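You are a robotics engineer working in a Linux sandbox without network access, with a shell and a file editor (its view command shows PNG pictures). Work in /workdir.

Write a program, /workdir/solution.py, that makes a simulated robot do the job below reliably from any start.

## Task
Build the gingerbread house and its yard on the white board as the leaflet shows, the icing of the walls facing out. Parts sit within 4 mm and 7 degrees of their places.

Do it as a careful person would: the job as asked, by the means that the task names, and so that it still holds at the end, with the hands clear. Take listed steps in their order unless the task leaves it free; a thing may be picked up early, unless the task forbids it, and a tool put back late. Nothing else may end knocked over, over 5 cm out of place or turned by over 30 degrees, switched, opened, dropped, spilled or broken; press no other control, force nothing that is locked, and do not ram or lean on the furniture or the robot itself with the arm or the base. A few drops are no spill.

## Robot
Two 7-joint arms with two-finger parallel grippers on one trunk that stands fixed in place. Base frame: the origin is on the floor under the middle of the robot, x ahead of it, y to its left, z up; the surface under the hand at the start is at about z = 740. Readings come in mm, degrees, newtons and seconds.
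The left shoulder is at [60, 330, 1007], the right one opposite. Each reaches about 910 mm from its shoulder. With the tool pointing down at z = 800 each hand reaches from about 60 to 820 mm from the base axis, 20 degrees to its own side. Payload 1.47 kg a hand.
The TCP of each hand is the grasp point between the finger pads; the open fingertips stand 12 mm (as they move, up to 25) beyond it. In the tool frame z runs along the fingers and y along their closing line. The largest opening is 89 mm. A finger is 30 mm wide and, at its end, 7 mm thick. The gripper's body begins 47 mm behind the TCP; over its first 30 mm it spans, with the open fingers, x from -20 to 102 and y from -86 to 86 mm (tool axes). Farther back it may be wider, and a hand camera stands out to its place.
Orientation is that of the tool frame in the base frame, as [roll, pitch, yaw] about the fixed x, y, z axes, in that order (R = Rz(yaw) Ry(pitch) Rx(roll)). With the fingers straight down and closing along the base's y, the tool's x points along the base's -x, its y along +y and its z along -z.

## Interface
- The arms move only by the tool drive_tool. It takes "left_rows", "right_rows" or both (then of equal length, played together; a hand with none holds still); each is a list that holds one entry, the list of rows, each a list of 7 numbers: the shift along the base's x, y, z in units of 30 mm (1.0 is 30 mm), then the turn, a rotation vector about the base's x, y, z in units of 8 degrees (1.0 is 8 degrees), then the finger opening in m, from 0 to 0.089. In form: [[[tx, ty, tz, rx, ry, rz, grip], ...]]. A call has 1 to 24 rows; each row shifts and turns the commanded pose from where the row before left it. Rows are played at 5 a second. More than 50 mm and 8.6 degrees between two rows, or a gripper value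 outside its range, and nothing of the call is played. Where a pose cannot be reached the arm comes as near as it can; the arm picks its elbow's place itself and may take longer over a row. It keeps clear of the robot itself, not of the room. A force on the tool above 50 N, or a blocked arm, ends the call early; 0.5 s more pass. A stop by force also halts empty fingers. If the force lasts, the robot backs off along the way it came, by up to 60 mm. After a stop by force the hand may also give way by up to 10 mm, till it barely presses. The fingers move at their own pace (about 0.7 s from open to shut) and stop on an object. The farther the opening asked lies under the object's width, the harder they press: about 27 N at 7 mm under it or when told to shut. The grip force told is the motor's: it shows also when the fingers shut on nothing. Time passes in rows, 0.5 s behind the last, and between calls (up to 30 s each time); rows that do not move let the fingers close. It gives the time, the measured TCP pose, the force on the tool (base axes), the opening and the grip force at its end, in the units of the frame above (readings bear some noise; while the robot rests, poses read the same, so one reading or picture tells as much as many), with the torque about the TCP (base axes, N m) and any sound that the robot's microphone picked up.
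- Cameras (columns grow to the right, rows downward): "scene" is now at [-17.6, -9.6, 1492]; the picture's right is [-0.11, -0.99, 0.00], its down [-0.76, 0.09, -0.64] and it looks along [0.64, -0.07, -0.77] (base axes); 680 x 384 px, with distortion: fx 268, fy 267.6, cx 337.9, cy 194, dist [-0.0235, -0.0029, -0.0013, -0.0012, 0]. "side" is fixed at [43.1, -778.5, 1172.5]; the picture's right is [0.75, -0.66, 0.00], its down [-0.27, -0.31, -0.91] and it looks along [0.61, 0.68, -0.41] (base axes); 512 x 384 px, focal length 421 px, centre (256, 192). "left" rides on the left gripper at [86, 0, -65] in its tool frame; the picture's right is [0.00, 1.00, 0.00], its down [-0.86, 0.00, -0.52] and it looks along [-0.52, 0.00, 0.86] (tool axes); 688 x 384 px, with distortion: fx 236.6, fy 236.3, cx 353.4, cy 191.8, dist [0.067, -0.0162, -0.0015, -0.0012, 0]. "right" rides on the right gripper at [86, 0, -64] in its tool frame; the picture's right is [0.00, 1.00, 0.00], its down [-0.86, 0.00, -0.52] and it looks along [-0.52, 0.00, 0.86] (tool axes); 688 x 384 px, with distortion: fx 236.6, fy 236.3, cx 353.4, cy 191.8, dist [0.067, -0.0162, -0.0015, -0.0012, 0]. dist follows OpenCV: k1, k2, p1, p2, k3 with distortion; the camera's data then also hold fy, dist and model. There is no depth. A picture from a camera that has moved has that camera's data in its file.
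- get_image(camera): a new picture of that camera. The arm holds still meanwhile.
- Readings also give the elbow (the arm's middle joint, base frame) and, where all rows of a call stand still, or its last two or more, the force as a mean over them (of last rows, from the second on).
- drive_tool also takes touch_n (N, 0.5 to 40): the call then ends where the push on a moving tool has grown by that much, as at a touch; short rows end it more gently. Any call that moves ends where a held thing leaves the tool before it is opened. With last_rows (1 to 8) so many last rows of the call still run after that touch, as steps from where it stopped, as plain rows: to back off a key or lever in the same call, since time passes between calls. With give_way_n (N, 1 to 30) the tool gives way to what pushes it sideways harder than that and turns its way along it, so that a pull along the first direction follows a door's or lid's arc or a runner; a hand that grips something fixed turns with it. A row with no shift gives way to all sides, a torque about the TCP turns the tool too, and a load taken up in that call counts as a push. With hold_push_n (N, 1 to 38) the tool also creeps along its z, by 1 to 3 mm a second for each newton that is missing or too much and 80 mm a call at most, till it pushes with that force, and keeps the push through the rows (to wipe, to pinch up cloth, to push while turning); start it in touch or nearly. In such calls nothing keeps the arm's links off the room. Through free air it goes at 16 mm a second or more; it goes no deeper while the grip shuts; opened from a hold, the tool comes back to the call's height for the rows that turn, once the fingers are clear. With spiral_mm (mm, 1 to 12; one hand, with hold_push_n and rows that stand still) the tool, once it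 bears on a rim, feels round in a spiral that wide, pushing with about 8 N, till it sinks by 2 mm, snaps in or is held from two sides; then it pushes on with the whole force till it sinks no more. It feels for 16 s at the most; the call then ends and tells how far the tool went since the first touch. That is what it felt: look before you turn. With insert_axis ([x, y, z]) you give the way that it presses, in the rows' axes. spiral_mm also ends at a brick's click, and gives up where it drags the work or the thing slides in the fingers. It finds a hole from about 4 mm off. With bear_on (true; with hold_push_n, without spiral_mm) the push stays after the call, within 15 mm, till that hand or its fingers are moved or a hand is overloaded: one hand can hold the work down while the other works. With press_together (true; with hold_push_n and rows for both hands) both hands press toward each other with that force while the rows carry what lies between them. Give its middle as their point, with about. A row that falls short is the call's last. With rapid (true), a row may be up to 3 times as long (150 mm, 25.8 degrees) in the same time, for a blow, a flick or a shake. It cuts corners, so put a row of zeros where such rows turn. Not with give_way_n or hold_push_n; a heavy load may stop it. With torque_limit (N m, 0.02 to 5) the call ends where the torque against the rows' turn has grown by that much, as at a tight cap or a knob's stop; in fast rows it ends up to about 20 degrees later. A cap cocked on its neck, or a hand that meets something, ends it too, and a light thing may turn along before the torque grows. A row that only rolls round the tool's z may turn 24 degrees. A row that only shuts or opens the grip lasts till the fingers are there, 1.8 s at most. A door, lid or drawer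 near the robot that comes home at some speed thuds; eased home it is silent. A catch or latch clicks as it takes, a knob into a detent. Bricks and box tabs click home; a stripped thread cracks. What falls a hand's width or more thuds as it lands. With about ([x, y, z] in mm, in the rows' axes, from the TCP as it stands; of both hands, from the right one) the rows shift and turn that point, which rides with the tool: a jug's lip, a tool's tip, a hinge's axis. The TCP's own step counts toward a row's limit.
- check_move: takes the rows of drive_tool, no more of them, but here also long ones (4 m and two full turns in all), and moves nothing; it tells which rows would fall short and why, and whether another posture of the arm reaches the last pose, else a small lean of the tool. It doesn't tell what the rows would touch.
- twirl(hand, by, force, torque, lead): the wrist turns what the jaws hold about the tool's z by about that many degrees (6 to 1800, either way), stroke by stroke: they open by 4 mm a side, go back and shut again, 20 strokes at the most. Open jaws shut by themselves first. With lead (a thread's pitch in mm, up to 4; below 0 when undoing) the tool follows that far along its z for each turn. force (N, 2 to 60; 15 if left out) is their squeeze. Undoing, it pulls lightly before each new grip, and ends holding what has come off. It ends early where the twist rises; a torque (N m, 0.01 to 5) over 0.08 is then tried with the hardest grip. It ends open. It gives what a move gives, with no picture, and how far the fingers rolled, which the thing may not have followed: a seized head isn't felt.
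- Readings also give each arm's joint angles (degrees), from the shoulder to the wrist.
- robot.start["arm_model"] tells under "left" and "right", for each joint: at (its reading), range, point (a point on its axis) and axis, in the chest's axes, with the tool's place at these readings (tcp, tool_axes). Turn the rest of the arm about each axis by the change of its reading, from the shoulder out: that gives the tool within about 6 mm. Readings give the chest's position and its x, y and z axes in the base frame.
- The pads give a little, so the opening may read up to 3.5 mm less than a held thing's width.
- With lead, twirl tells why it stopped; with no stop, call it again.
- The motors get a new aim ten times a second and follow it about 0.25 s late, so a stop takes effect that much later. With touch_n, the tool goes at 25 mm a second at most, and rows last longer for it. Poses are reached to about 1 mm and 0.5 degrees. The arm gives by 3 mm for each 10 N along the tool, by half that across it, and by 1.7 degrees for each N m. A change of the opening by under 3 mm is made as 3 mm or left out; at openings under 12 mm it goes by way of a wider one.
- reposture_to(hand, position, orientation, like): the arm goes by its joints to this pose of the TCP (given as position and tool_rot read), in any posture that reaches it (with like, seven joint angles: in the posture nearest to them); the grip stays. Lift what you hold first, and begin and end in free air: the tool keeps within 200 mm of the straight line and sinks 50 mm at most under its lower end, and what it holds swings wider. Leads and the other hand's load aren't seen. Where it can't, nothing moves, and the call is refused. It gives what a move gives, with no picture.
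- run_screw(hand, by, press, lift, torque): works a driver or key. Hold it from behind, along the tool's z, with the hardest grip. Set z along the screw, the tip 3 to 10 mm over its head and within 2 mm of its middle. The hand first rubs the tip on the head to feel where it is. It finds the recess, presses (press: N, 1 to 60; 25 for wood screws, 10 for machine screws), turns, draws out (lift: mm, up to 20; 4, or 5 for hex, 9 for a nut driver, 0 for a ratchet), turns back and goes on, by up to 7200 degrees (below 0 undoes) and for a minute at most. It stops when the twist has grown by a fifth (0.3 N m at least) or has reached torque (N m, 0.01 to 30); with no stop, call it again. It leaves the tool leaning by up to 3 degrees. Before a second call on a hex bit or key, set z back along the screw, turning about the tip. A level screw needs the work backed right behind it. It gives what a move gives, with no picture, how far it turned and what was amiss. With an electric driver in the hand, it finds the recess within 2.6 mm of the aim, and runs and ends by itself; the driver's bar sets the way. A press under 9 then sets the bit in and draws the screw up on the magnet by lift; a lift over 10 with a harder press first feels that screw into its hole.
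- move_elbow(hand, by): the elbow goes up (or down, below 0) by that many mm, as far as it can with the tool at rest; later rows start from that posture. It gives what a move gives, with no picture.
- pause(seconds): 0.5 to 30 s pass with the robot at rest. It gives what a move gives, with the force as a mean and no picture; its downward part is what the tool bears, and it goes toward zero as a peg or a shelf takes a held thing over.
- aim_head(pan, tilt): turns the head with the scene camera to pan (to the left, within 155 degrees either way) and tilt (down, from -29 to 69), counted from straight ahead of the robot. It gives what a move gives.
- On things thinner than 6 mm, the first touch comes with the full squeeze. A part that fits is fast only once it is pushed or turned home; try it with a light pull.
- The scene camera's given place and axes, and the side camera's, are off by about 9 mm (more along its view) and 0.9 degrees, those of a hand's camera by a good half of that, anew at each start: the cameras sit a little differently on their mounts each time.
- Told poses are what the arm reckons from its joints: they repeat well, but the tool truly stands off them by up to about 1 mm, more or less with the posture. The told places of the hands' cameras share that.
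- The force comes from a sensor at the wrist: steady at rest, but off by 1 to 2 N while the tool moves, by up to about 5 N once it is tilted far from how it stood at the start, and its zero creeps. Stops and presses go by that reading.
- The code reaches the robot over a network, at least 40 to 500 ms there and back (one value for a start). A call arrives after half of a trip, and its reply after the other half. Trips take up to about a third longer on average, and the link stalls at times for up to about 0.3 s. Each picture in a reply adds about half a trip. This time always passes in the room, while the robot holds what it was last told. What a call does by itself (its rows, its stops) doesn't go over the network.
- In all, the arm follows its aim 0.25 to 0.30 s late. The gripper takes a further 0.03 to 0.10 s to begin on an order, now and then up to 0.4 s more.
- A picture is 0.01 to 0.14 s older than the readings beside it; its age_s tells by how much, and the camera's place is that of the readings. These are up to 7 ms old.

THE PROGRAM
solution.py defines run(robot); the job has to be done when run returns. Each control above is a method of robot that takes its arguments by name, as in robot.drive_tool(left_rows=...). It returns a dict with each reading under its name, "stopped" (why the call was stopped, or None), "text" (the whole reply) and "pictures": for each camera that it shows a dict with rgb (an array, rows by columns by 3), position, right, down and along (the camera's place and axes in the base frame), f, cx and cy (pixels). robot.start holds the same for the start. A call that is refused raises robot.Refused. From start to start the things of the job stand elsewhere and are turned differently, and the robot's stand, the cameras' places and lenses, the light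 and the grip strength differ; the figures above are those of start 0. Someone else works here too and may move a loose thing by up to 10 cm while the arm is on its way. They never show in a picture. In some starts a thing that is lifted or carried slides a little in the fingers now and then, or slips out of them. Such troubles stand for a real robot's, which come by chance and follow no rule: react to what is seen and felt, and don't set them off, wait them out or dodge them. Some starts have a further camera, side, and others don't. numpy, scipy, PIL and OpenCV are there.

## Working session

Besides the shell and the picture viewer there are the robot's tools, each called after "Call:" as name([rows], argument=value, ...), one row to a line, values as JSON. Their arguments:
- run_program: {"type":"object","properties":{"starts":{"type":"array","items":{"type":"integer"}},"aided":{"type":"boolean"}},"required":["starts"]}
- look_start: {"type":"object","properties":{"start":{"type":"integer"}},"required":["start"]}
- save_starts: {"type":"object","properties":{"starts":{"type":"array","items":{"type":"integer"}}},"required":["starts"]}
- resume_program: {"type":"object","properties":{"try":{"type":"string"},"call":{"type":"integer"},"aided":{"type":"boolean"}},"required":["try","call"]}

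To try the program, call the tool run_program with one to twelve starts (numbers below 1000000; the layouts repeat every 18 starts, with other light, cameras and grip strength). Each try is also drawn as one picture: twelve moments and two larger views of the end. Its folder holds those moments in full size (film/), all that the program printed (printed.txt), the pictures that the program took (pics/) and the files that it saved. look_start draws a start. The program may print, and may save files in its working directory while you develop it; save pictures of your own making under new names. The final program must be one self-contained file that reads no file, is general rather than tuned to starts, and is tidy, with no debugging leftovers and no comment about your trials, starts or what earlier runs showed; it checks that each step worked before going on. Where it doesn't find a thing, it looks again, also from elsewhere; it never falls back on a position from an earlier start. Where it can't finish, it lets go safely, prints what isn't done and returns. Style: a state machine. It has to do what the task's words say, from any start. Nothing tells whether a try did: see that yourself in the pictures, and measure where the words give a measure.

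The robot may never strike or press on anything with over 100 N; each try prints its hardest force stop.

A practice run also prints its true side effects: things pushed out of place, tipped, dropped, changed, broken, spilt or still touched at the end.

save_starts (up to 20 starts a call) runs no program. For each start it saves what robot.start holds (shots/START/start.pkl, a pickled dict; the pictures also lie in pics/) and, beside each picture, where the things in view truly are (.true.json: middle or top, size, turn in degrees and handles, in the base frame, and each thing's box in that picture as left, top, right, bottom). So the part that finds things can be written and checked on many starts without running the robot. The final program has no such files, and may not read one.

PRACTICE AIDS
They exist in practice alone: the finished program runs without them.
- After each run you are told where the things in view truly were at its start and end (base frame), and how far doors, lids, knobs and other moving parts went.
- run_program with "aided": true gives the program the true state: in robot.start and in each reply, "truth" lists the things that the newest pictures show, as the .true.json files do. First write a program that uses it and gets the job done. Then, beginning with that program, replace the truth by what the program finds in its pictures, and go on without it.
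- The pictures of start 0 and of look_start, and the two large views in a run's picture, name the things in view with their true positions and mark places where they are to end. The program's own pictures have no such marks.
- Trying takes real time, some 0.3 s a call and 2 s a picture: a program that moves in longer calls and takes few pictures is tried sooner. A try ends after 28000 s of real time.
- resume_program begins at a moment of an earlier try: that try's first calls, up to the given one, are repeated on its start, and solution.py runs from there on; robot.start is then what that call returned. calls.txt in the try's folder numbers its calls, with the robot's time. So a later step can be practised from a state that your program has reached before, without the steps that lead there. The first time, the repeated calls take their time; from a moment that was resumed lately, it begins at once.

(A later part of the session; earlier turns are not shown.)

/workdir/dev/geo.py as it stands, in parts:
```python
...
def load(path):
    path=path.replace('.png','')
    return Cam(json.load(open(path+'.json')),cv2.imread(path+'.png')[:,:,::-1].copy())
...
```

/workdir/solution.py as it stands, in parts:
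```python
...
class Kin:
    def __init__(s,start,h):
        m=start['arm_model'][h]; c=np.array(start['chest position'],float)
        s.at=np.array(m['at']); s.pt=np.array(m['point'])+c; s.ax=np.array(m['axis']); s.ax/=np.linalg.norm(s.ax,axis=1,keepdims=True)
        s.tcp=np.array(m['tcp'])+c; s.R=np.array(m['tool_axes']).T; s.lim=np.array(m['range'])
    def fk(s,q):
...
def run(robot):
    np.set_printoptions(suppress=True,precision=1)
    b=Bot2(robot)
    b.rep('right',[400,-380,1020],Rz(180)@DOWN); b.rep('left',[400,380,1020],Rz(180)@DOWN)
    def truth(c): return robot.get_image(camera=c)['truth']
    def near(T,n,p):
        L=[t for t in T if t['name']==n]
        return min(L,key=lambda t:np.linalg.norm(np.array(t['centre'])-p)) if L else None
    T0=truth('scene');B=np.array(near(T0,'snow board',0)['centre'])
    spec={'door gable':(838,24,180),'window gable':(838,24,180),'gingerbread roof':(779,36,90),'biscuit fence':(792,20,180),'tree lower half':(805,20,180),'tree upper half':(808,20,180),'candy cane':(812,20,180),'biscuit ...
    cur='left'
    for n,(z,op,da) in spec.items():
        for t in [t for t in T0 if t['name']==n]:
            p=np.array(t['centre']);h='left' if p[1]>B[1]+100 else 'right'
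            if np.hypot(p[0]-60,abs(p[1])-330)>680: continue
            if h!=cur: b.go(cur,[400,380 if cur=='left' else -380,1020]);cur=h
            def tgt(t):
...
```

View /workdir/pics/u.png

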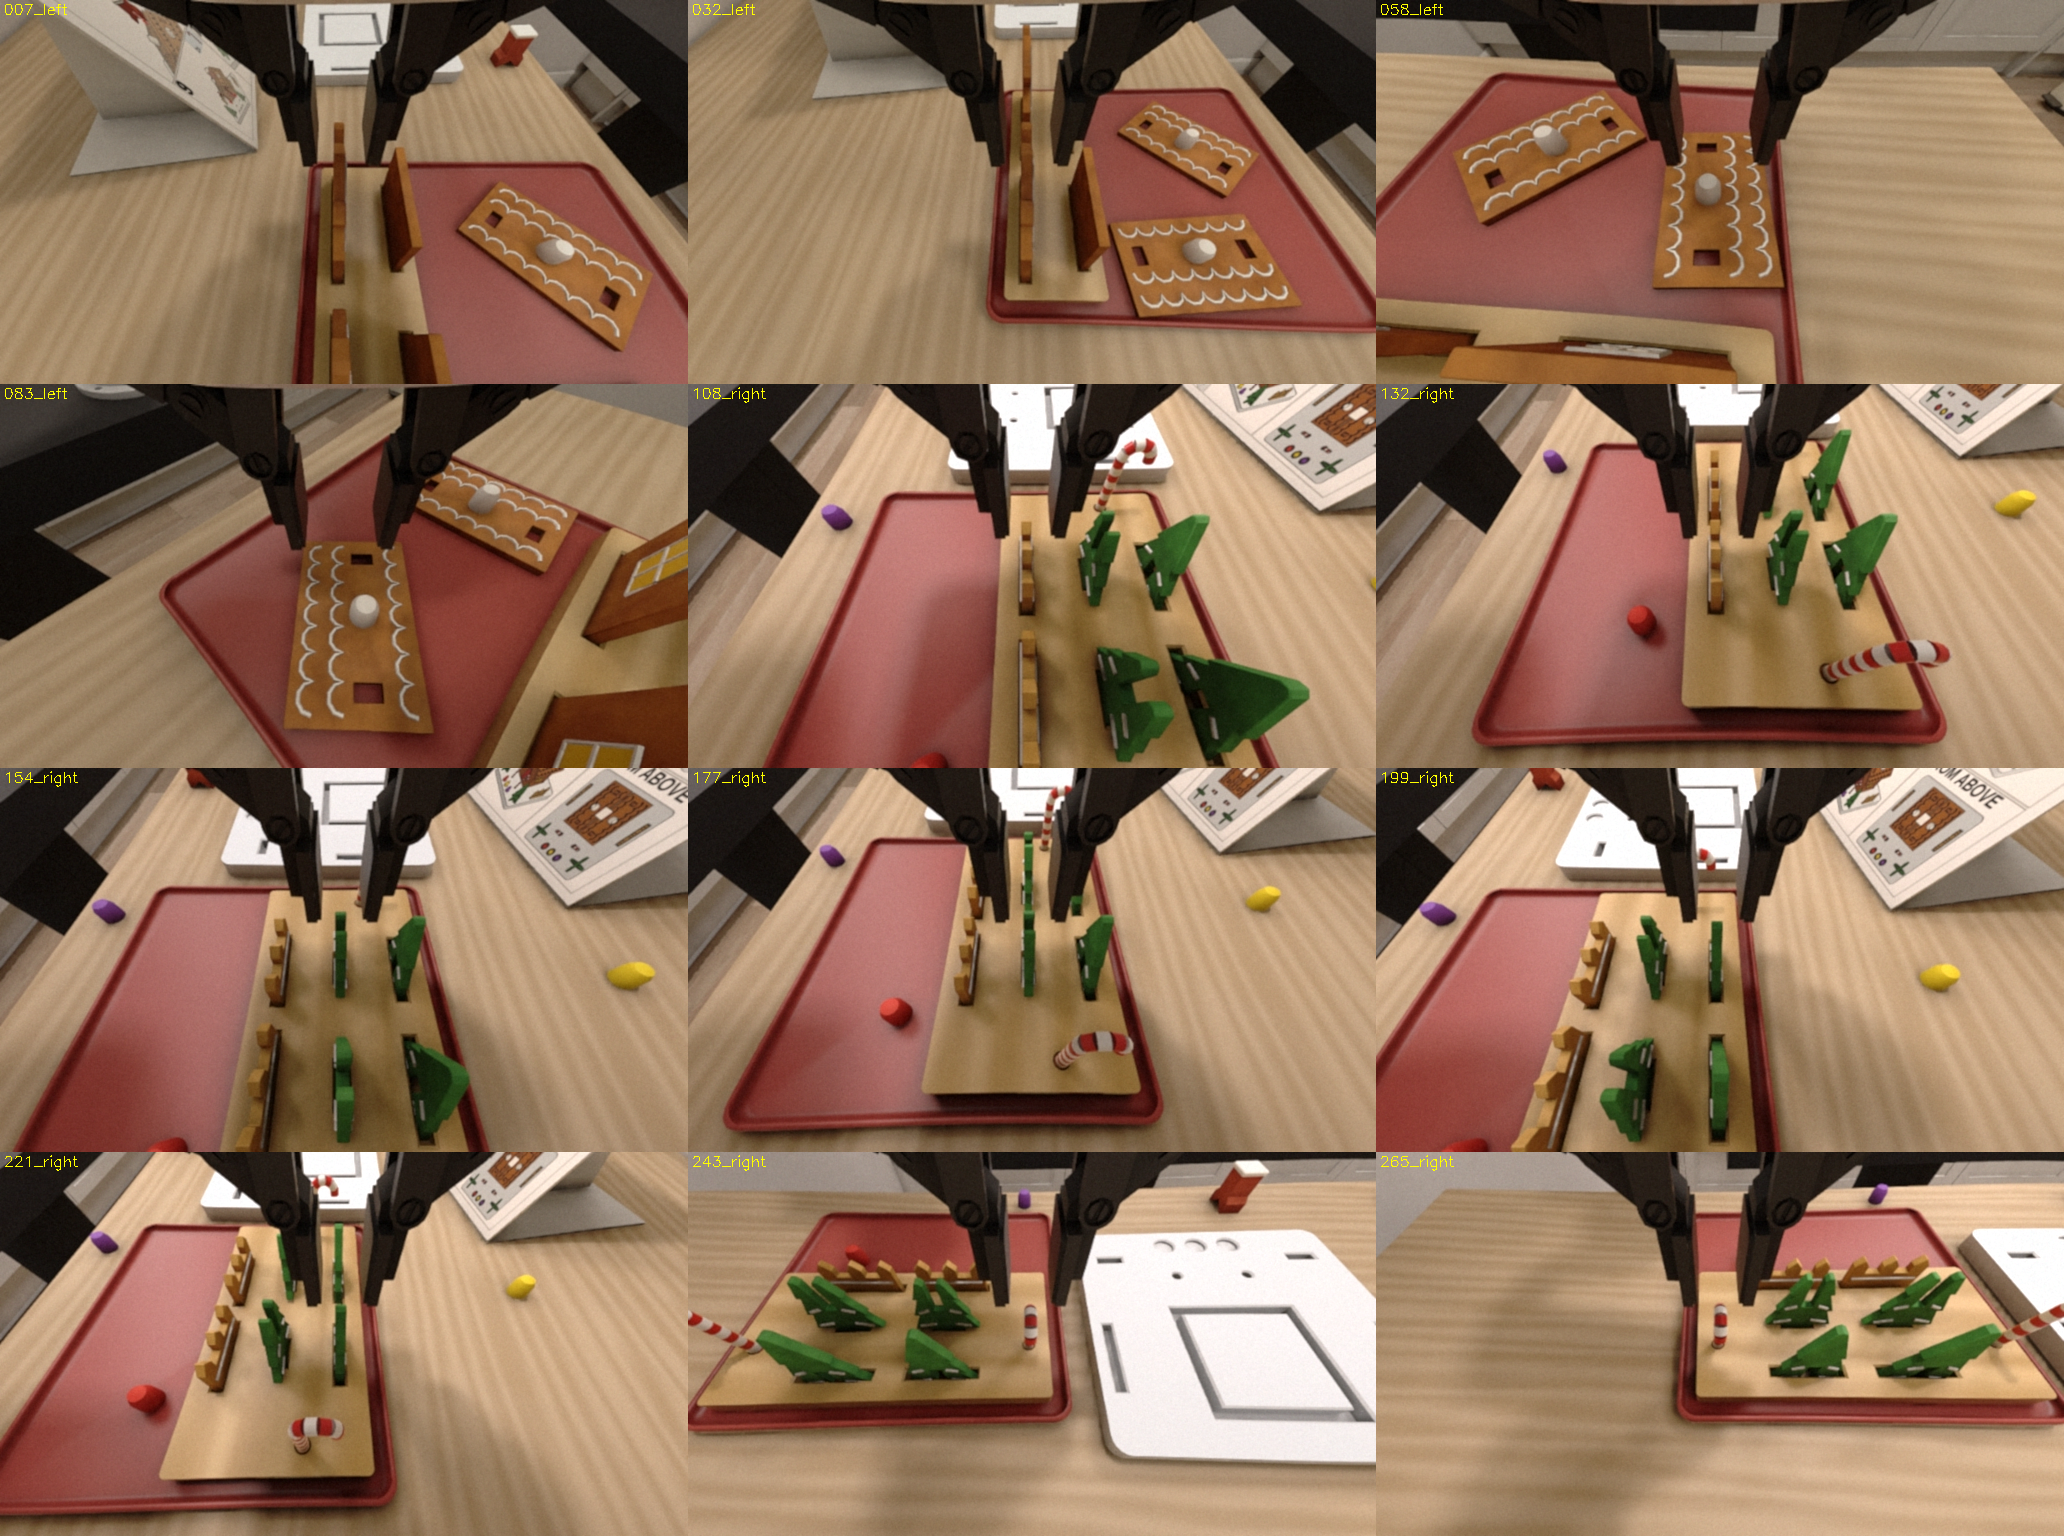

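```bash
cd /workdir; grep -n -B2 -A3 -E "STOP|LOST" runs/007_start24/log.txt | cut -c1-260 | head -40; echo; head -16 runs/007_start28/log.txt | cut -c1-200; python3 - <<'E'
import pickle,numpy as np
s=pickle.load(open('/workdir/shots/0/start.pkl','rb'))
print(s.keys()); print(s['arm_model']['left']['range'], s['arm_model']['right']['range']); print({k:v for k,v in s['pictures']['left'].items() if k!='rgb'})
E
```

```text
14-30.0 left go [622. 300. 863.] err [ 0.1 -0.9 -0.9] [-0.1  0.1 -0. ] F [0.5, -1.5, -0.4] op 6.4 27.9
15-HELD door gable back [ 1.2 -0.  20.7] 0 1 [622.0, 301.0, 807.0] [100.0, 7.0, 107.0]
16:STOP stopped in row 3 (left hand): the force on the tool changed by as much as was asked; the commanded pose now lies on the row's line, as far along as the tool got 0.0, -90.0]|chest position: [0.1, 0.3, 1007.0]|chest axes: [[1.0, 0.0, 0.0], [0.0, 1.0, 0.0
17-31.9 left go [622. 300. 838.] err [ 0.4 -1.3 19.6] [ 0.1 -0.  -0. ] F [0.4, -1.1, 0.2] op 6.4 27.9
18-33.5 left go [622.4 298.7 857.6] err [-1.   1.1  0. ] [0. 0. 0.] F [0.1, -0.1, -0.2] op 24.0 0.1
19-35.1 left go [622. 300. 940.] err [-0.8  1.2 -0.7] [0.  0.1 0. ] F [0.3, -0.1, -0.5] op 24.0 0.0
--
173-279.1 right go [567.  31. 940.] err [ 0.6 -1.4  1.3] [-0.2  0.   0. ] F [0.5, -0.6, 0.1] op 8.0 27.7
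174-HELD candy cane over [-0.7 -0.3  0.3] 0 2 [567.0, 30.0, 910.0] [30.0, 8.0, 72.0]
175:STOP stopped in row 2 (right hand): the held thing left the tool; the commanded pose is now the measured one .1]|right joints allow a turn about the tool's z of: [140.0, -240.0]|chest position: [0.1, 0.3, 1007.0]|chest axes: [[1.0, 0.0, 0.0], [0.0, 1.0, 0.
176-280.9 right go [567.  31. 880.] err [-0.5 -0.9  0.9] [-0.2  0.1  0.1] F [0.0, -0.4, 0.1] op 0.0 22.7
177-282.1 right go [567.  31. 940.] err [-0.1 -0.7 -0.3] [ 0.1  0.  -0.1] F [0.2, -0.6, -0.1] op 0.0 22.6
178-285.1 right go [ 596. -177.  940.] err [-0.1  0.6 -0.2] [-0.   0.  -0.1] F [0.3, -0.3, 0.0] op 0.0 22.6

11.2 left go [659. 188. 940.] err [ 0.  -0.4 -0.3] [ 0.3 -0.   0.1] F [0.5, 0.0, 0.3] op 23.5 0.1
12.4 left go [659. 188. 888.] err [-1.  -0.6  0.4] [ 0.2 -0.1 -0.1] F [-0.1, 0.0, 0.4] op 23.5 0.0
13.8 left go [659. 188. 888.] err [-1.  -0.6 -0.1] [ 0.2 -0.1 -0.1] F [-0.1, 0.0, -0.1] op 23.5 0.0
15.5 left go [659. 188. 838.] err [-0.4 -1.  -0.7] [ 0.2 -0.  -0.1] F [-0.1, 0.1, -0.1] op 23.5 0.1
17.1 left go [659. 188. 838.] err [-0.3 -1.  -0.5] [ 0.2 -0.1 -0.1] F [0.0, -0.1, -0.4] op 6.5 27.6
19.0 left go [659. 188. 858.] err [-1.  -0.7 -0.3] [ 0.2 -0.1 -0.1] F [0.1, -0.2, -0.7] op 6.5 11.8
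20.5 left go [659. 188. 940.] err [-0.8 -0.4 -0.3] [ 0.2 -0.  -0.1] F [0.1, 0.0, -0.4] op 6.5 27.6
HELD door gable up [-0.7 -0.4 20.2] 0 0 [659.0, 188.0, 885.0] [100.0, 7.0, 107.0]
23.4 left go [529. -42. 940.] err [-0.8 -0.9 -0.4] [-0. -0. -0.] F [-0.1, 0.0, -0.8] op 6.5 28.4
HELD door gable over [-1.  -0.3 21.1] 0 0 [529.0, -43.0, 884.0] [100.0, 7.0, 107.0]
25.1 left go [529. -42. 880.] err [-0.3 -0.5 -0.6] [ 0.1 -0.  -0. ] F [-0.5, 0.6, -1.2] op 6.5 27.1
26.4 left go [529. -42. 940.] err [-0.6 -0.6  0. ] [ 0.1 -0.  -0. ] F [0.0, 0.0, -0.8] op 6.5 28.0
28.9 left go [659. 188. 940.] err [-0.6  0.4 -0.1] [ 0.1 -0.   0.1] F [-0.1, 0.6, -0.3] op 6.5 27.6
30.3 left go [659. 188. 863.] err [-0.9 -0.5 -0.8] [ 0.1 -0.  -0. ] F [0.1, -0.1, -0.6] op 6.5 27.8
HELD door gable back [-0.5 -0.3 20.7] 0 0 [659.0, 188.0, 807.0] [100.0, 7.0, 107.0]
STOP stopped in row 4 (left hand): the force on the tool changed by as much as was asked; the commanded pose now lies on the row's line, as far along as the tool got .0, -80.0]|chest position: [-0.2, 
dict_keys(['stopped', 'text', 'time', 'left_position', 'left_tool_rot', 'left_ft_force', 'left_wrist_torque', 'left_opening', 'left_gripper_force', 'left_joint angles', 'left_elbow', 'right_position', 'right_tool_rot', 'right_ft_force', 'right_wrist_torque', 'right_opening', 'right_gripper_force', 'right_joint angles', 'right_elbow', 'chest position', 'chest axes', 'head pan, tilt', 'pictures', 'arm_model'])
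[[-175.0, 175.0], [-116.0, 118.0], [-175.0, 175.0], [-3.0, 181.0], [-175.0, 175.0], [-95.0, 178.0], [-175.0, 175.0]] [[-175.0, 175.0], [-116.0, 118.0], [-175.0, 175.0], [-3.0, 181.0], [-175.0, 175.0], [-95.0, 178.0], [-175.0, 175.0]]
{'position': array([ 374.5,   42. , 1060.1]), 'right': array([ 1.e-04,  1.e+00, -7.e-04]), 'down': array([8.557e-01, 3.000e-04, 5.175e-01]), 'along': array([ 5.175e-01, -7.000e-04, -8.557e-01]), 'f': 236.6, 'cx': 353.4, 'cy': 191.8, 'fy': 236.3, 'dist': array([ 0.067 , -0.0162, -0.0015, -0.0012,  0.    ]), 'model': 'radial', 'age_s': 0.124}
```

```bash
mkdir -p /workdir/src && cd /workdir/src && cat > 10_geom.py <<'E'
import enum
import itertools

import cv2
import numpy as np
from scipy.spatial.transform import Rotation

# ------------------------------------------------------------------ poses
# Millimetres, degrees and newtons throughout. A pose is a 4 x 4 matrix.

X, Y, Z = np.eye(3)


def unit(v):
    v = np.asarray(v, float)
    return v / np.maximum(np.linalg.norm(v, axis=-1, keepdims=True), 1e-9)


def length(v):
    return float(np.linalg.norm(v))


def frame(place=(0, 0, 0), axes=None):
    pose = np.eye(4)
    pose[:3, 3] = place
    if axes is not None:
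        pose[:3, :3] = axes
    return pose


def shift(*offset):
    return frame(np.hstack(offset))


def turn(rotation_vector):
    return frame(axes=cv2.Rodrigues(np.radians(np.asarray(rotation_vector, float)))[0])


def inverse(pose):
    return frame(-pose[:3, 3] @ pose[:3, :3], pose[:3, :3].T)


def apply(pose, points):
    return np.asarray(points, float) @ pose[:3, :3].T + pose[:3, 3]


def rotation_of(pose):
    return Rotation.from_matrix(pose[:3, :3]).as_rotvec(degrees=True)


def motion(step):
    """The pose for a shift and a rotation vector, given as six numbers."""
    return shift(step[:3]) @ turn(step[3:])


def step_between(a, b):
    """The six numbers that lead from pose a to pose b, in the axes of a."""
    between = inverse(a) @ b
    return np.r_[between[:3, 3], rotation_of(between)]


def apart(a, b):
    """Distance and angle between two poses."""
    step = step_between(a, b)
    return length(step[:3]), length(step[3:])


def angle_between(a, b):
    return float(np.degrees(np.arccos(np.clip(unit(a) @ unit(b), -1, 1))))


def bearing(v):
    return float(np.degrees(np.arctan2(v[1], v[0])))


def direction(angle):
    return np.array([np.cos(np.radians(angle)), np.sin(np.radians(angle)), 0.0])


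E
cat > 20_shapes.py <<'E'
# ------------------------------------------------------------------ shapes
# A solid is a list of flat faces, a face a list of loops: its outline
# (anticlockwise as seen from outside) and its holes (clockwise).


def loop_normal(loop):
    return unit(np.cross(loop, np.roll(loop, -1, 0)).sum(0))


def bands(*rings):
    """The faces between successive rings of corners."""
    return [[np.array([low[i - 1], low[i], high[i], high[i - 1]])]
            for low, high in zip(rings, rings[1:]) for i in range(len(low))]


def loft(*rings):
    return [[rings[0][::-1]], [rings[-1]]] + bands(*rings)


def level(outline, z):
    return np.c_[np.array(outline, float), np.full(len(outline), float(z))]


def rectangle(x, y, width, depth):
    return np.array([(1, -1), (1, 1), (-1, 1), (-1, -1)]) * (width / 2, depth / 2) + (x, y)


def circle(x, y, diameter, corners=16):
    return np.array([direction(360 * i / corners)[:2] for i in range(corners)]) * diameter / 2 + (x, y)


def rounded(width, depth, radius):
    return np.array([centre + radius * direction(90 * (quarter - 1) + angle)[:2]
                     for quarter, centre in enumerate(rectangle(0, 0, width - 2 * radius, depth - 2 * radius))
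                     for angle in range(0, 91, 30)])


def box(x, y, z):
    outline = rectangle(np.mean(x), np.mean(y), np.ptp(x), np.ptp(y))
    return loft(level(outline, min(z)), level(outline, max(z)))


def plate(right_half, thickness=7.0):
    """An upright plate in the x-z plane, from the right half of its outline."""
    half = np.array(right_half, float)
    outline = np.vstack([half, (half[half[:, 0] > 0] * (-1, 1))[::-1]])
    return loft(*[np.insert(outline, 1, y, axis=1) for y in (thickness / 2, -thickness / 2)])


def turned(*profile):
    """A round solid from pairs of diameter and height."""
    return loft(*[level(circle(0, 0, diameter), z) for diameter, z in profile])


class Shape:
    """Solids as samples: along the edges for fitting, over the faces for colour and clearance."""

    def __init__(self, solids, spacing=2.0, bevelled=False):
        edges, skin, triangles = [], [], []
        for colour, faces in solids:
            open_edges = {}
            for face in faces:
                normal = loop_normal(face[0])
                skin += [(point, normal, colour) for point in self._spread(face, normal, 2 * spacing)]
                for loop in face:
                    triangles += [(loop[0], a, b, normal) for a, b in zip(loop[1:], loop[2:])]
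                    for a, b in zip(loop, np.roll(loop, -1, 0)):
                        key = tuple((a + b).round(3))
                        if key in open_edges:
                            count = max(1, round(length(b - a) / spacing))
                            edges += [(a + (b - a) * (i + 0.5) / count, unit(b - a), normal, open_edges[key])
                                      for i in range(count)]
                        open_edges[key] = normal
        self.edge, self.along, self.normal_a, self.normal_b = map(np.array, zip(*edges))
        self.skin, self.skin_normal, self.skin_colour = map(np.array, zip(*skin))
        self.triangles = np.array(triangles)
        bend = (self.normal_a * self.normal_b).sum(1)
        self.crease = bend < 0.8
        if bevelled:
            self.crease &= (bend < 0.5) | (np.maximum(self.normal_a, self.normal_b)[:, 2] < 0.99)
        self.cloud = np.vstack([self.skin, self.edge[self.crease][::2]])
        self.low, self.high = self.triangles[:, :3].min((0, 1)), self.triangles[:, :3].max((0, 1))
        self.middle = (self.low + self.high) / 2
        self.radius = length(self.high - self.low) / 2

    @staticmethod
    def _spread(face, normal, spacing):
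        across = unit(face[0][1] - face[0][0])
        axes = np.array([across, np.cross(normal, across)])
        flat = [((loop - face[0][0]) @ axes.T).astype(np.float32) for loop in face]
        lines = []
        for low, high in zip(flat[0].min(0), flat[0].max(0)):
            count = max(1, round(float(high - low) / spacing))
            lines.append(low + (high - low) * (np.arange(count) + 0.5) / count)
        return [face[0][0] + np.array(spot) @ axes for spot in itertools.product(*lines)
                if sum(cv2.pointPolygonTest(loop, spot, False) > 0 for loop in flat) == 1]

    def hides(self, eye, points):
        """Which points lie behind this shape as seen from the eye, all in the shape's own frame."""
        hidden = np.zeros(len(points), bool)
        rays = points - eye
        near = np.linalg.norm(np.cross(unit(rays), self.middle - eye), axis=1) < self.radius
        if near.any():
            front = self.triangles[((eye - self.triangles[:, 0]) * self.triangles[:, 3]).sum(1) > 0]
            a, b, c = (front[:, i] - eye for i in range(3))
            normal, rays = front[:, 3], rays[near]
            winding = np.sign((np.cross(b - a, c - a) * normal).sum(1))
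            inside = (rays - 0.8 * unit(rays)) @ normal.T < (a * normal).sum(1)
            for u, v in ((a, b), (b, c), (c, a)):
                inside &= rays @ (np.cross(u, v).T * winding) <= 0
            hidden[near] = inside @ winding > 0
        return hidden


class Colour(enum.IntEnum):
    BISCUIT, GREEN, WHITE, STRIPED, BRICK, RED, YELLOW, PURPLE, OTHER = range(9)


E
cat > 25_kit.py <<'E'
# ------------------------------------------------------------------ the kit
# A part's frame: origin under its middle, x along its width, z up, icing towards -y.
# The board's frame: origin in the middle of its top, x to the right, y to the back.

TABLE = 740.0
BOARD_THICKNESS = 18.0
SLOT_DEPTH = 12.0
PITCH = 35.0
APEX = 107.0
TAB_FROM_RIDGE = 33.0
HOUSE_Y = 40.0


def board_faces():
    bevel, top, faces = 1.2, [level(rounded(246, 226, 12), 0)], []

    def recess(outline, grow):
        rings = [level(outline(grow), 0), level(outline(0), -bevel), level(outline(0), -SLOT_DEPTH)]
        faces.extend(bands(*rings))
        return rings[0]

    holes = [lambda g: rectangle(0, HOUSE_Y, 101.4 + g, 98 + g)]
    for side in (-1, 1):
        holes += [lambda g, s=side: rectangle(109 * s, HOUSE_Y, 8 + g, 61 + g),
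                  lambda g, s=side: rectangle(92 * s, -72, 25 + g, 8 + g),
                  lambda g, s=side: circle(32 * s, -48, 8.4 + g, 12)]
    top += [recess(hole, 2 * bevel)[::-1] for hole in holes]
    island = recess(lambda g: rectangle(0, HOUSE_Y, 84.6 + g, 82 + g)[::-1], -2 * bevel)
    foot = level(rounded(246, 226, 12), -BOARD_THICKNESS)
    return faces + [top, [island[::-1]], [foot[::-1]]] + bands(foot, top[0])


def gable_faces():
    down, out = direction(-PITCH)[:2], direction(90 - PITCH)[:2]
    tab = [np.array([0, APEX]) + down * (TAB_FROM_RIDGE + along) + out * up
           for along, up in ((7.3, 0), (7.3, 9), (5.3, 11), (-5.3, 11), (-7.3, 9), (-7.3, 0))]
    return plate([(48, 0), (50, 2), (50, 72), *tab, (0, APEX)])


def roof_faces():
    """Lying flat: origin under the knob, x towards the eave, y along the ridge."""
    loops = [rectangle(5.5, 0, 77, 124)] + [rectangle(0, y, 16.5, 9)[::-1] for y in (-45, 45)]
    low, high = [level(loop, 0) for loop in loops], [level(loop, 7) for loop in loops]
    return [high, [loop[::-1] for loop in low]] + [face for pair in zip(low, high) for face in bands(*pair)]


def cane_faces():
    """The shaft stands on the origin and the hook points along x."""
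    spine = [(0, 0, 0)] + [(11 - 11 * np.cos(np.radians(a)), 57 + 11 * np.sin(np.radians(a)), a)
                           for a in range(0, 181, 30)] + [(22, 51, 180)]
    return loft(*[apply(shift(x, 0, z) @ turn(Y * a), level(circle(0, 0, 7.8, 10), 0)) for x, z, a in spine])


BOARD = Shape([(Colour.WHITE, board_faces())], 3.0, bevelled=True)
GABLE = Shape([(Colour.BISCUIT, gable_faces())])
WALL = Shape([(Colour.BISCUIT, plate([(38, 0), (40, 2), (40, 68)]))])
ROOF = Shape([(Colour.BISCUIT, roof_faces()), (Colour.WHITE, turned((17, 7), (17, 20), (13, 26)))])
CHIMNEY = Shape([(Colour.BRICK, plate([(0, 9.7), (14, 0), (17, 0), (17, 12), (12, 17.5), (12, 41)], 24)),
                 (Colour.WHITE, box((-13.5, 13.5), (-13.5, 13.5), (41, 45)))], 1.5)
FENCE = Shape([(Colour.BISCUIT, plate([(28.5, 0), (30, 1.5), (30, 34), (24, 41), (18, 34), (18, 27), (6, 27),
                                       (6, 34), (0, 41)]))], 1.5)
LOWER_TREE = Shape([(Colour.GREEN, plate([(10.5, 0), (12, 1.5), (12, 12.5), (27, 12.5), (18.3, 29.7), (21.7, 29.7),
                                          (13, 46.7), (15.5, 46.7), (7.5, 64), (4.2, 64), (4.2, 35.3)]))], 1.5)
UPPER_TREE = Shape([(Colour.GREEN, plate([(4.15, 23), (4.15, 2), (6.15, 0), (27, 0), (18.2, 17.2), (21.7, 17.2),
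                                          (13, 34.5), (15.5, 34.5), (2, 68)]))], 1.5)
CANE = Shape([(Colour.STRIPED, cane_faces())], 1.5)
GUMDROPS = {colour: Shape([(colour, turned((18, 0), (18, 13), (13, 20)))], 1.5)
            for colour in (Colour.RED, Colour.YELLOW, Colour.PURPLE)}


E
cat > 40_arm.py <<'E'
# ------------------------------------------------------------------ the arms

DOWN = frame(axes=np.diag([-1.0, 1.0, -1.0]))
ARM_SPAN = 649.0
WRIST_OFFSET = 76.0
WRIST_TO_TCP = 247.0


def tool_pose(place, yaw, lean=(0, 0, 0)):
    """Fingers down, camera towards yaw + 180 degrees, then leaned by a level rotation vector."""
    return shift(place) @ turn(lean) @ turn(Z * yaw) @ DOWN


class Arm:
    """One arm: its kinematics, and moves that keep track of the commanded pose."""

    def __init__(self, robot, side):
        self.robot, self.side = robot, side
        self.sign = 1 if side == 'left' else -1
        model, chest = robot.start['arm_model'][side], np.array(robot.start['chest position'], float)
        self.zero, self.limits = np.array(model['at'], float), np.array(model['range'], float)
        self.pivots, self.axes = np.array(model['point']) + chest, unit(model['axis'])
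        self.tool = frame(np.array(model['tcp']) + chest, np.array(model['tool_axes']).T)
        self.shoulder = chest + (60, 330 * self.sign, 0)
        self.home = tool_pose((380, 400 * self.sign, 1000), 180)
        self.read(robot.start)
        self.aim, self.grip = self.pose, min(self.opening, 89.0)

    def read(self, reply):
        def reading(name):
            return np.array(reply[f'{self.side}_{name}'], float)

        self.pose = frame(reading('position'), Rotation.from_euler('xyz', reading('tool_rot'), degrees=True).as_matrix())
        self.force, self.joints = reading('ft_force'), reading('joint angles')
        self.opening, self.squeeze = float(reading('opening')), float(reading('gripper_force'))
        self.stopped = reply['stopped']

    def forward(self, joints):
        moved, pivots, axes = np.eye(4), [], []
        for pivot, axis, angle in zip(self.pivots, self.axes, joints - self.zero):
            pivots.append(apply(moved, pivot))
            axes.append(moved[:3, :3] @ axis)
            moved = shift(pivots[-1]) @ turn(axes[-1] * angle) @ shift(-pivots[-1]) @ moved
        return moved @ self.tool, np.array(pivots), np.array(axes)

    def posture(self, pose):
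        """Joint angles for a pose with the elbow up and the arm least twisted."""
        joints = np.array([bearing(pose[:3, 3] - self.shoulder), 0, 0, 90, 0, 80, 0.0])
        for attempt in range(80):
            tool, pivots, axes = self.forward(joints)
            error = np.r_[(pose - tool)[:3, 3] / 300, np.radians(rotation_of(pose @ inverse(tool)))]
            jacobian = np.c_[np.cross(axes, tool[:3, 3] - pivots) / 300, axes].T
            solver = jacobian.T @ np.linalg.inv(jacobian @ jacobian.T + 1e-4 * np.eye(6))
            change = solver @ error
            if attempt < 60:
                change -= 0.3 * (np.eye(7) - solver @ jacobian) @ np.radians(joints * (0, 0, 1, 0, 1, 0, 0))
            change *= min(1, 0.2 / max(1e-9, np.abs(change).max()))
            joints = np.clip(joints + np.degrees(change), self.limits[:, 0] + 2, self.limits[:, 1] - 2)
        return joints

    def spare_reach(self, pose):
        """By how much the arm could stretch farther at this pose."""
        axis = pose[:3, 2]
        wrist = pose[:3, 3] - WRIST_TO_TCP * axis - self.shoulder
        along = wrist @ axis
        return ARM_SPAN - np.hypot(along, length(wrist - along * axis) - WRIST_OFFSET)

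    def roll(self, pose):
        """How far the camera is turned from pointing away from the shoulder."""
        outward = (pose[:3, 3] - self.shoulder) @ pose[:3, :3]
        return bearing(outward)

    def split(self, pose):
        """A pose as place, yaw and lean; the yaw is counted so that the wrist never passes its stop."""
        axis = pose[:3, 2]
        lean = unit(np.cross(-Z, axis)) * angle_between(-Z, axis)
        yaw = bearing(-(turn(-lean) @ pose)[:3, 0])
        outward = bearing(pose[:3, 3] - self.shoulder)
        return np.r_[pose[:3, 3], outward + (yaw - outward) % 360, lean]

    def path(self, start, goal, stride, swing=8.0):
        """Poses from start to goal, at most stride mm and swing degrees apart."""
        a, b = self.split(start), self.split(goal)
        count = int(np.ceil(max(length((b - a)[:3]) / stride, length((b - a)[3:]) / swing, 1e-6)))
        return [tool_pose(c[:3], c[3], c[4:]) for c in np.linspace(a, b, count + 1)[1:]]

    def rows(self, poses):
        return [[float(v) for v in np.r_[(b - a)[:3, 3] / 30, rotation_of(b @ inverse(a)) / 8, self.grip / 1000]]
                for a, b in zip([self.aim] + poses, poses)]

    def move(self, *goals, stride=40.0, **options):
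        """Drives through the goals; tells whether it got to the end without a stop."""
        poses = []
        for start, goal in zip((self.aim,) + goals, goals):
            poses += self.path(start, goal, stride)
        for first in range(0, len(poses), 24):
            stretch = poses[first:first + 24]
            self.read(self.robot.drive_tool(**{f'{self.side}_rows': [self.rows(stretch)]}, **options))
            distance, angle = apart(self.pose, stretch[-1])
            astray = distance > 2.5 + 0.3 * length(self.force) or angle > 2.5
            self.aim = self.pose if self.stopped or astray else stretch[-1]
            if self.stopped or astray:
                return False
        return True

    def set_grip(self, opening):
        self.grip = float(np.clip(opening, 0, 89))
        self.read(self.robot.drive_tool(**{f'{self.side}_rows': [self.rows([self.aim] * 2)]}))

    def reposture(self, pose):
        """Goes by the joints to a pose in free air, in the posture that leaves the most play."""
        angles = Rotation.from_matrix(pose[:3, :3]).as_euler('xyz', degrees=True)
        try:
            self.read(self.robot.reposture_to(hand=self.side, position=pose[:3, 3].tolist(),
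                                              orientation=angles.tolist(), like=self.posture(pose).tolist()))
        except self.robot.Refused:
            return False
        self.aim = self.pose
        return not self.stopped


E
cd ../dev; cat > ex4.py <<'E'
LOG=[]
def log(*a): LOG.append(' '.join(str(x) for x in a)); open('log.txt','w').write('\n'.join(LOG))
def view_pose(arm,target,roll,away,side,dist):
    out=direction(bearing(target-arm.shoulder))
    T=tool_pose((0,0,0),bearing(out)+180+roll,np.cross(out,Z)*away+out*side)
    T=shift(target-apply(T,(35,0,dist)))@T
    while arm.spare_reach(T)<25: T=shift(-10*out)@T
    return T
def run(robot):
    import pickle
    np.set_printoptions(suppress=True,precision=1)
    A=[Arm(robot,s) for s in('left','right')];rec=[]
    def snap(c,tag,a=None):
        r=robot.get_image(camera=c);p=r['pictures'][c]
        if a: a.read(r)
        rec.append(dict(cam=c,tag=tag,pic=p,truth=r['truth'],tool=a.pose if a else None,opening=a.opening if a else None,joints=a.joints if a else None));return r['truth']
    for a in A[::-1]: log(a.reposture(a.home),a.joints)
    T=snap('scene','scene');B=np.array([t for t in T if t['name']=='snow board'][0]['centre'])+[0,0,9]
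    for a in A:
        a.grip=89
        for k,(r,w,s) in enumerate([(0,30,0),(70,15,0),(0,12,25),(0,0,0),(0,12,-25),(-70,15,0)]):
            P=view_pose(a,B,r,w,s,140);a.grip=89 if k<4 else 20
            ok=a.move(P);log(a.side,ok,a.stopped,P[:3,3],step_between(P,a.pose),a.joints,a.roll(P),a.spare_reach(P));snap(a.side,'cal',a)
        a.grip=20
        for k,(x,y,r) in enumerate([(-130,30,0),(0,320,40),(0,320,-40),(-130,400,0),(100,450,0)]):
            P=view_pose(a,np.array([B[0]+x,B[1]+y*a.sign,750]),r,20,0,210)
            ok=a.move(P);log(a.side,ok,a.stopped,P[:3,3],step_between(P,a.pose),a.joints,a.roll(P),a.spare_reach(P));snap(a.side,'survey',a)
        a.move(a.home)
    pickle.dump(rec,open('rec.pkl','wb'))
E
cat ../src/10_geom.py ../src/40_arm.py ex4.py > ../solution.py; cat ../src/10_geom.py ../src/20_shapes.py ../src/25_kit.py > /tmp/a.py; cd /tmp; time python3 -c "
from a import *
for s in (BOARD,GABLE,WALL,ROOF,CHIMNEY,FENCE,LOWER_TREE,UPPER_TREE,CANE): print(len(s.edge),s.crease.sum(),len(s.skin),len(s.triangles),s.low,s.high)"
```

```text
1764 1136 4009 284 [-123. -113.  -18.] [123. 113.   0.]
468 468 1350 72 [-50.   -3.5   0. ] [ 50.    3.5 107. ]
316 316 842 20 [-40.   -3.5   0. ] [40.   3.5 68. ]
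768 592 1495 128 [-33. -62.   0.] [44. 62. 26.]
532 500 818 52 [-17.  -13.5   0. ] [17.  13.5 45. ]
397 397 612 64 [-30.   -3.5   0. ] [30.   3.5 41. ]
478 478 594 84 [-27.   -3.5   0. ] [27.   3.5 64. ]
444 444 572 68 [-27.   -3.5   0. ] [27.   3.5 68. ]
822 124 342 176 [-3.9        -3.70912041  0.        ] [25.9         3.70912041 71.9       ]
real	0m0.889s
user	0m0.754s
sys	0m0.136s
```

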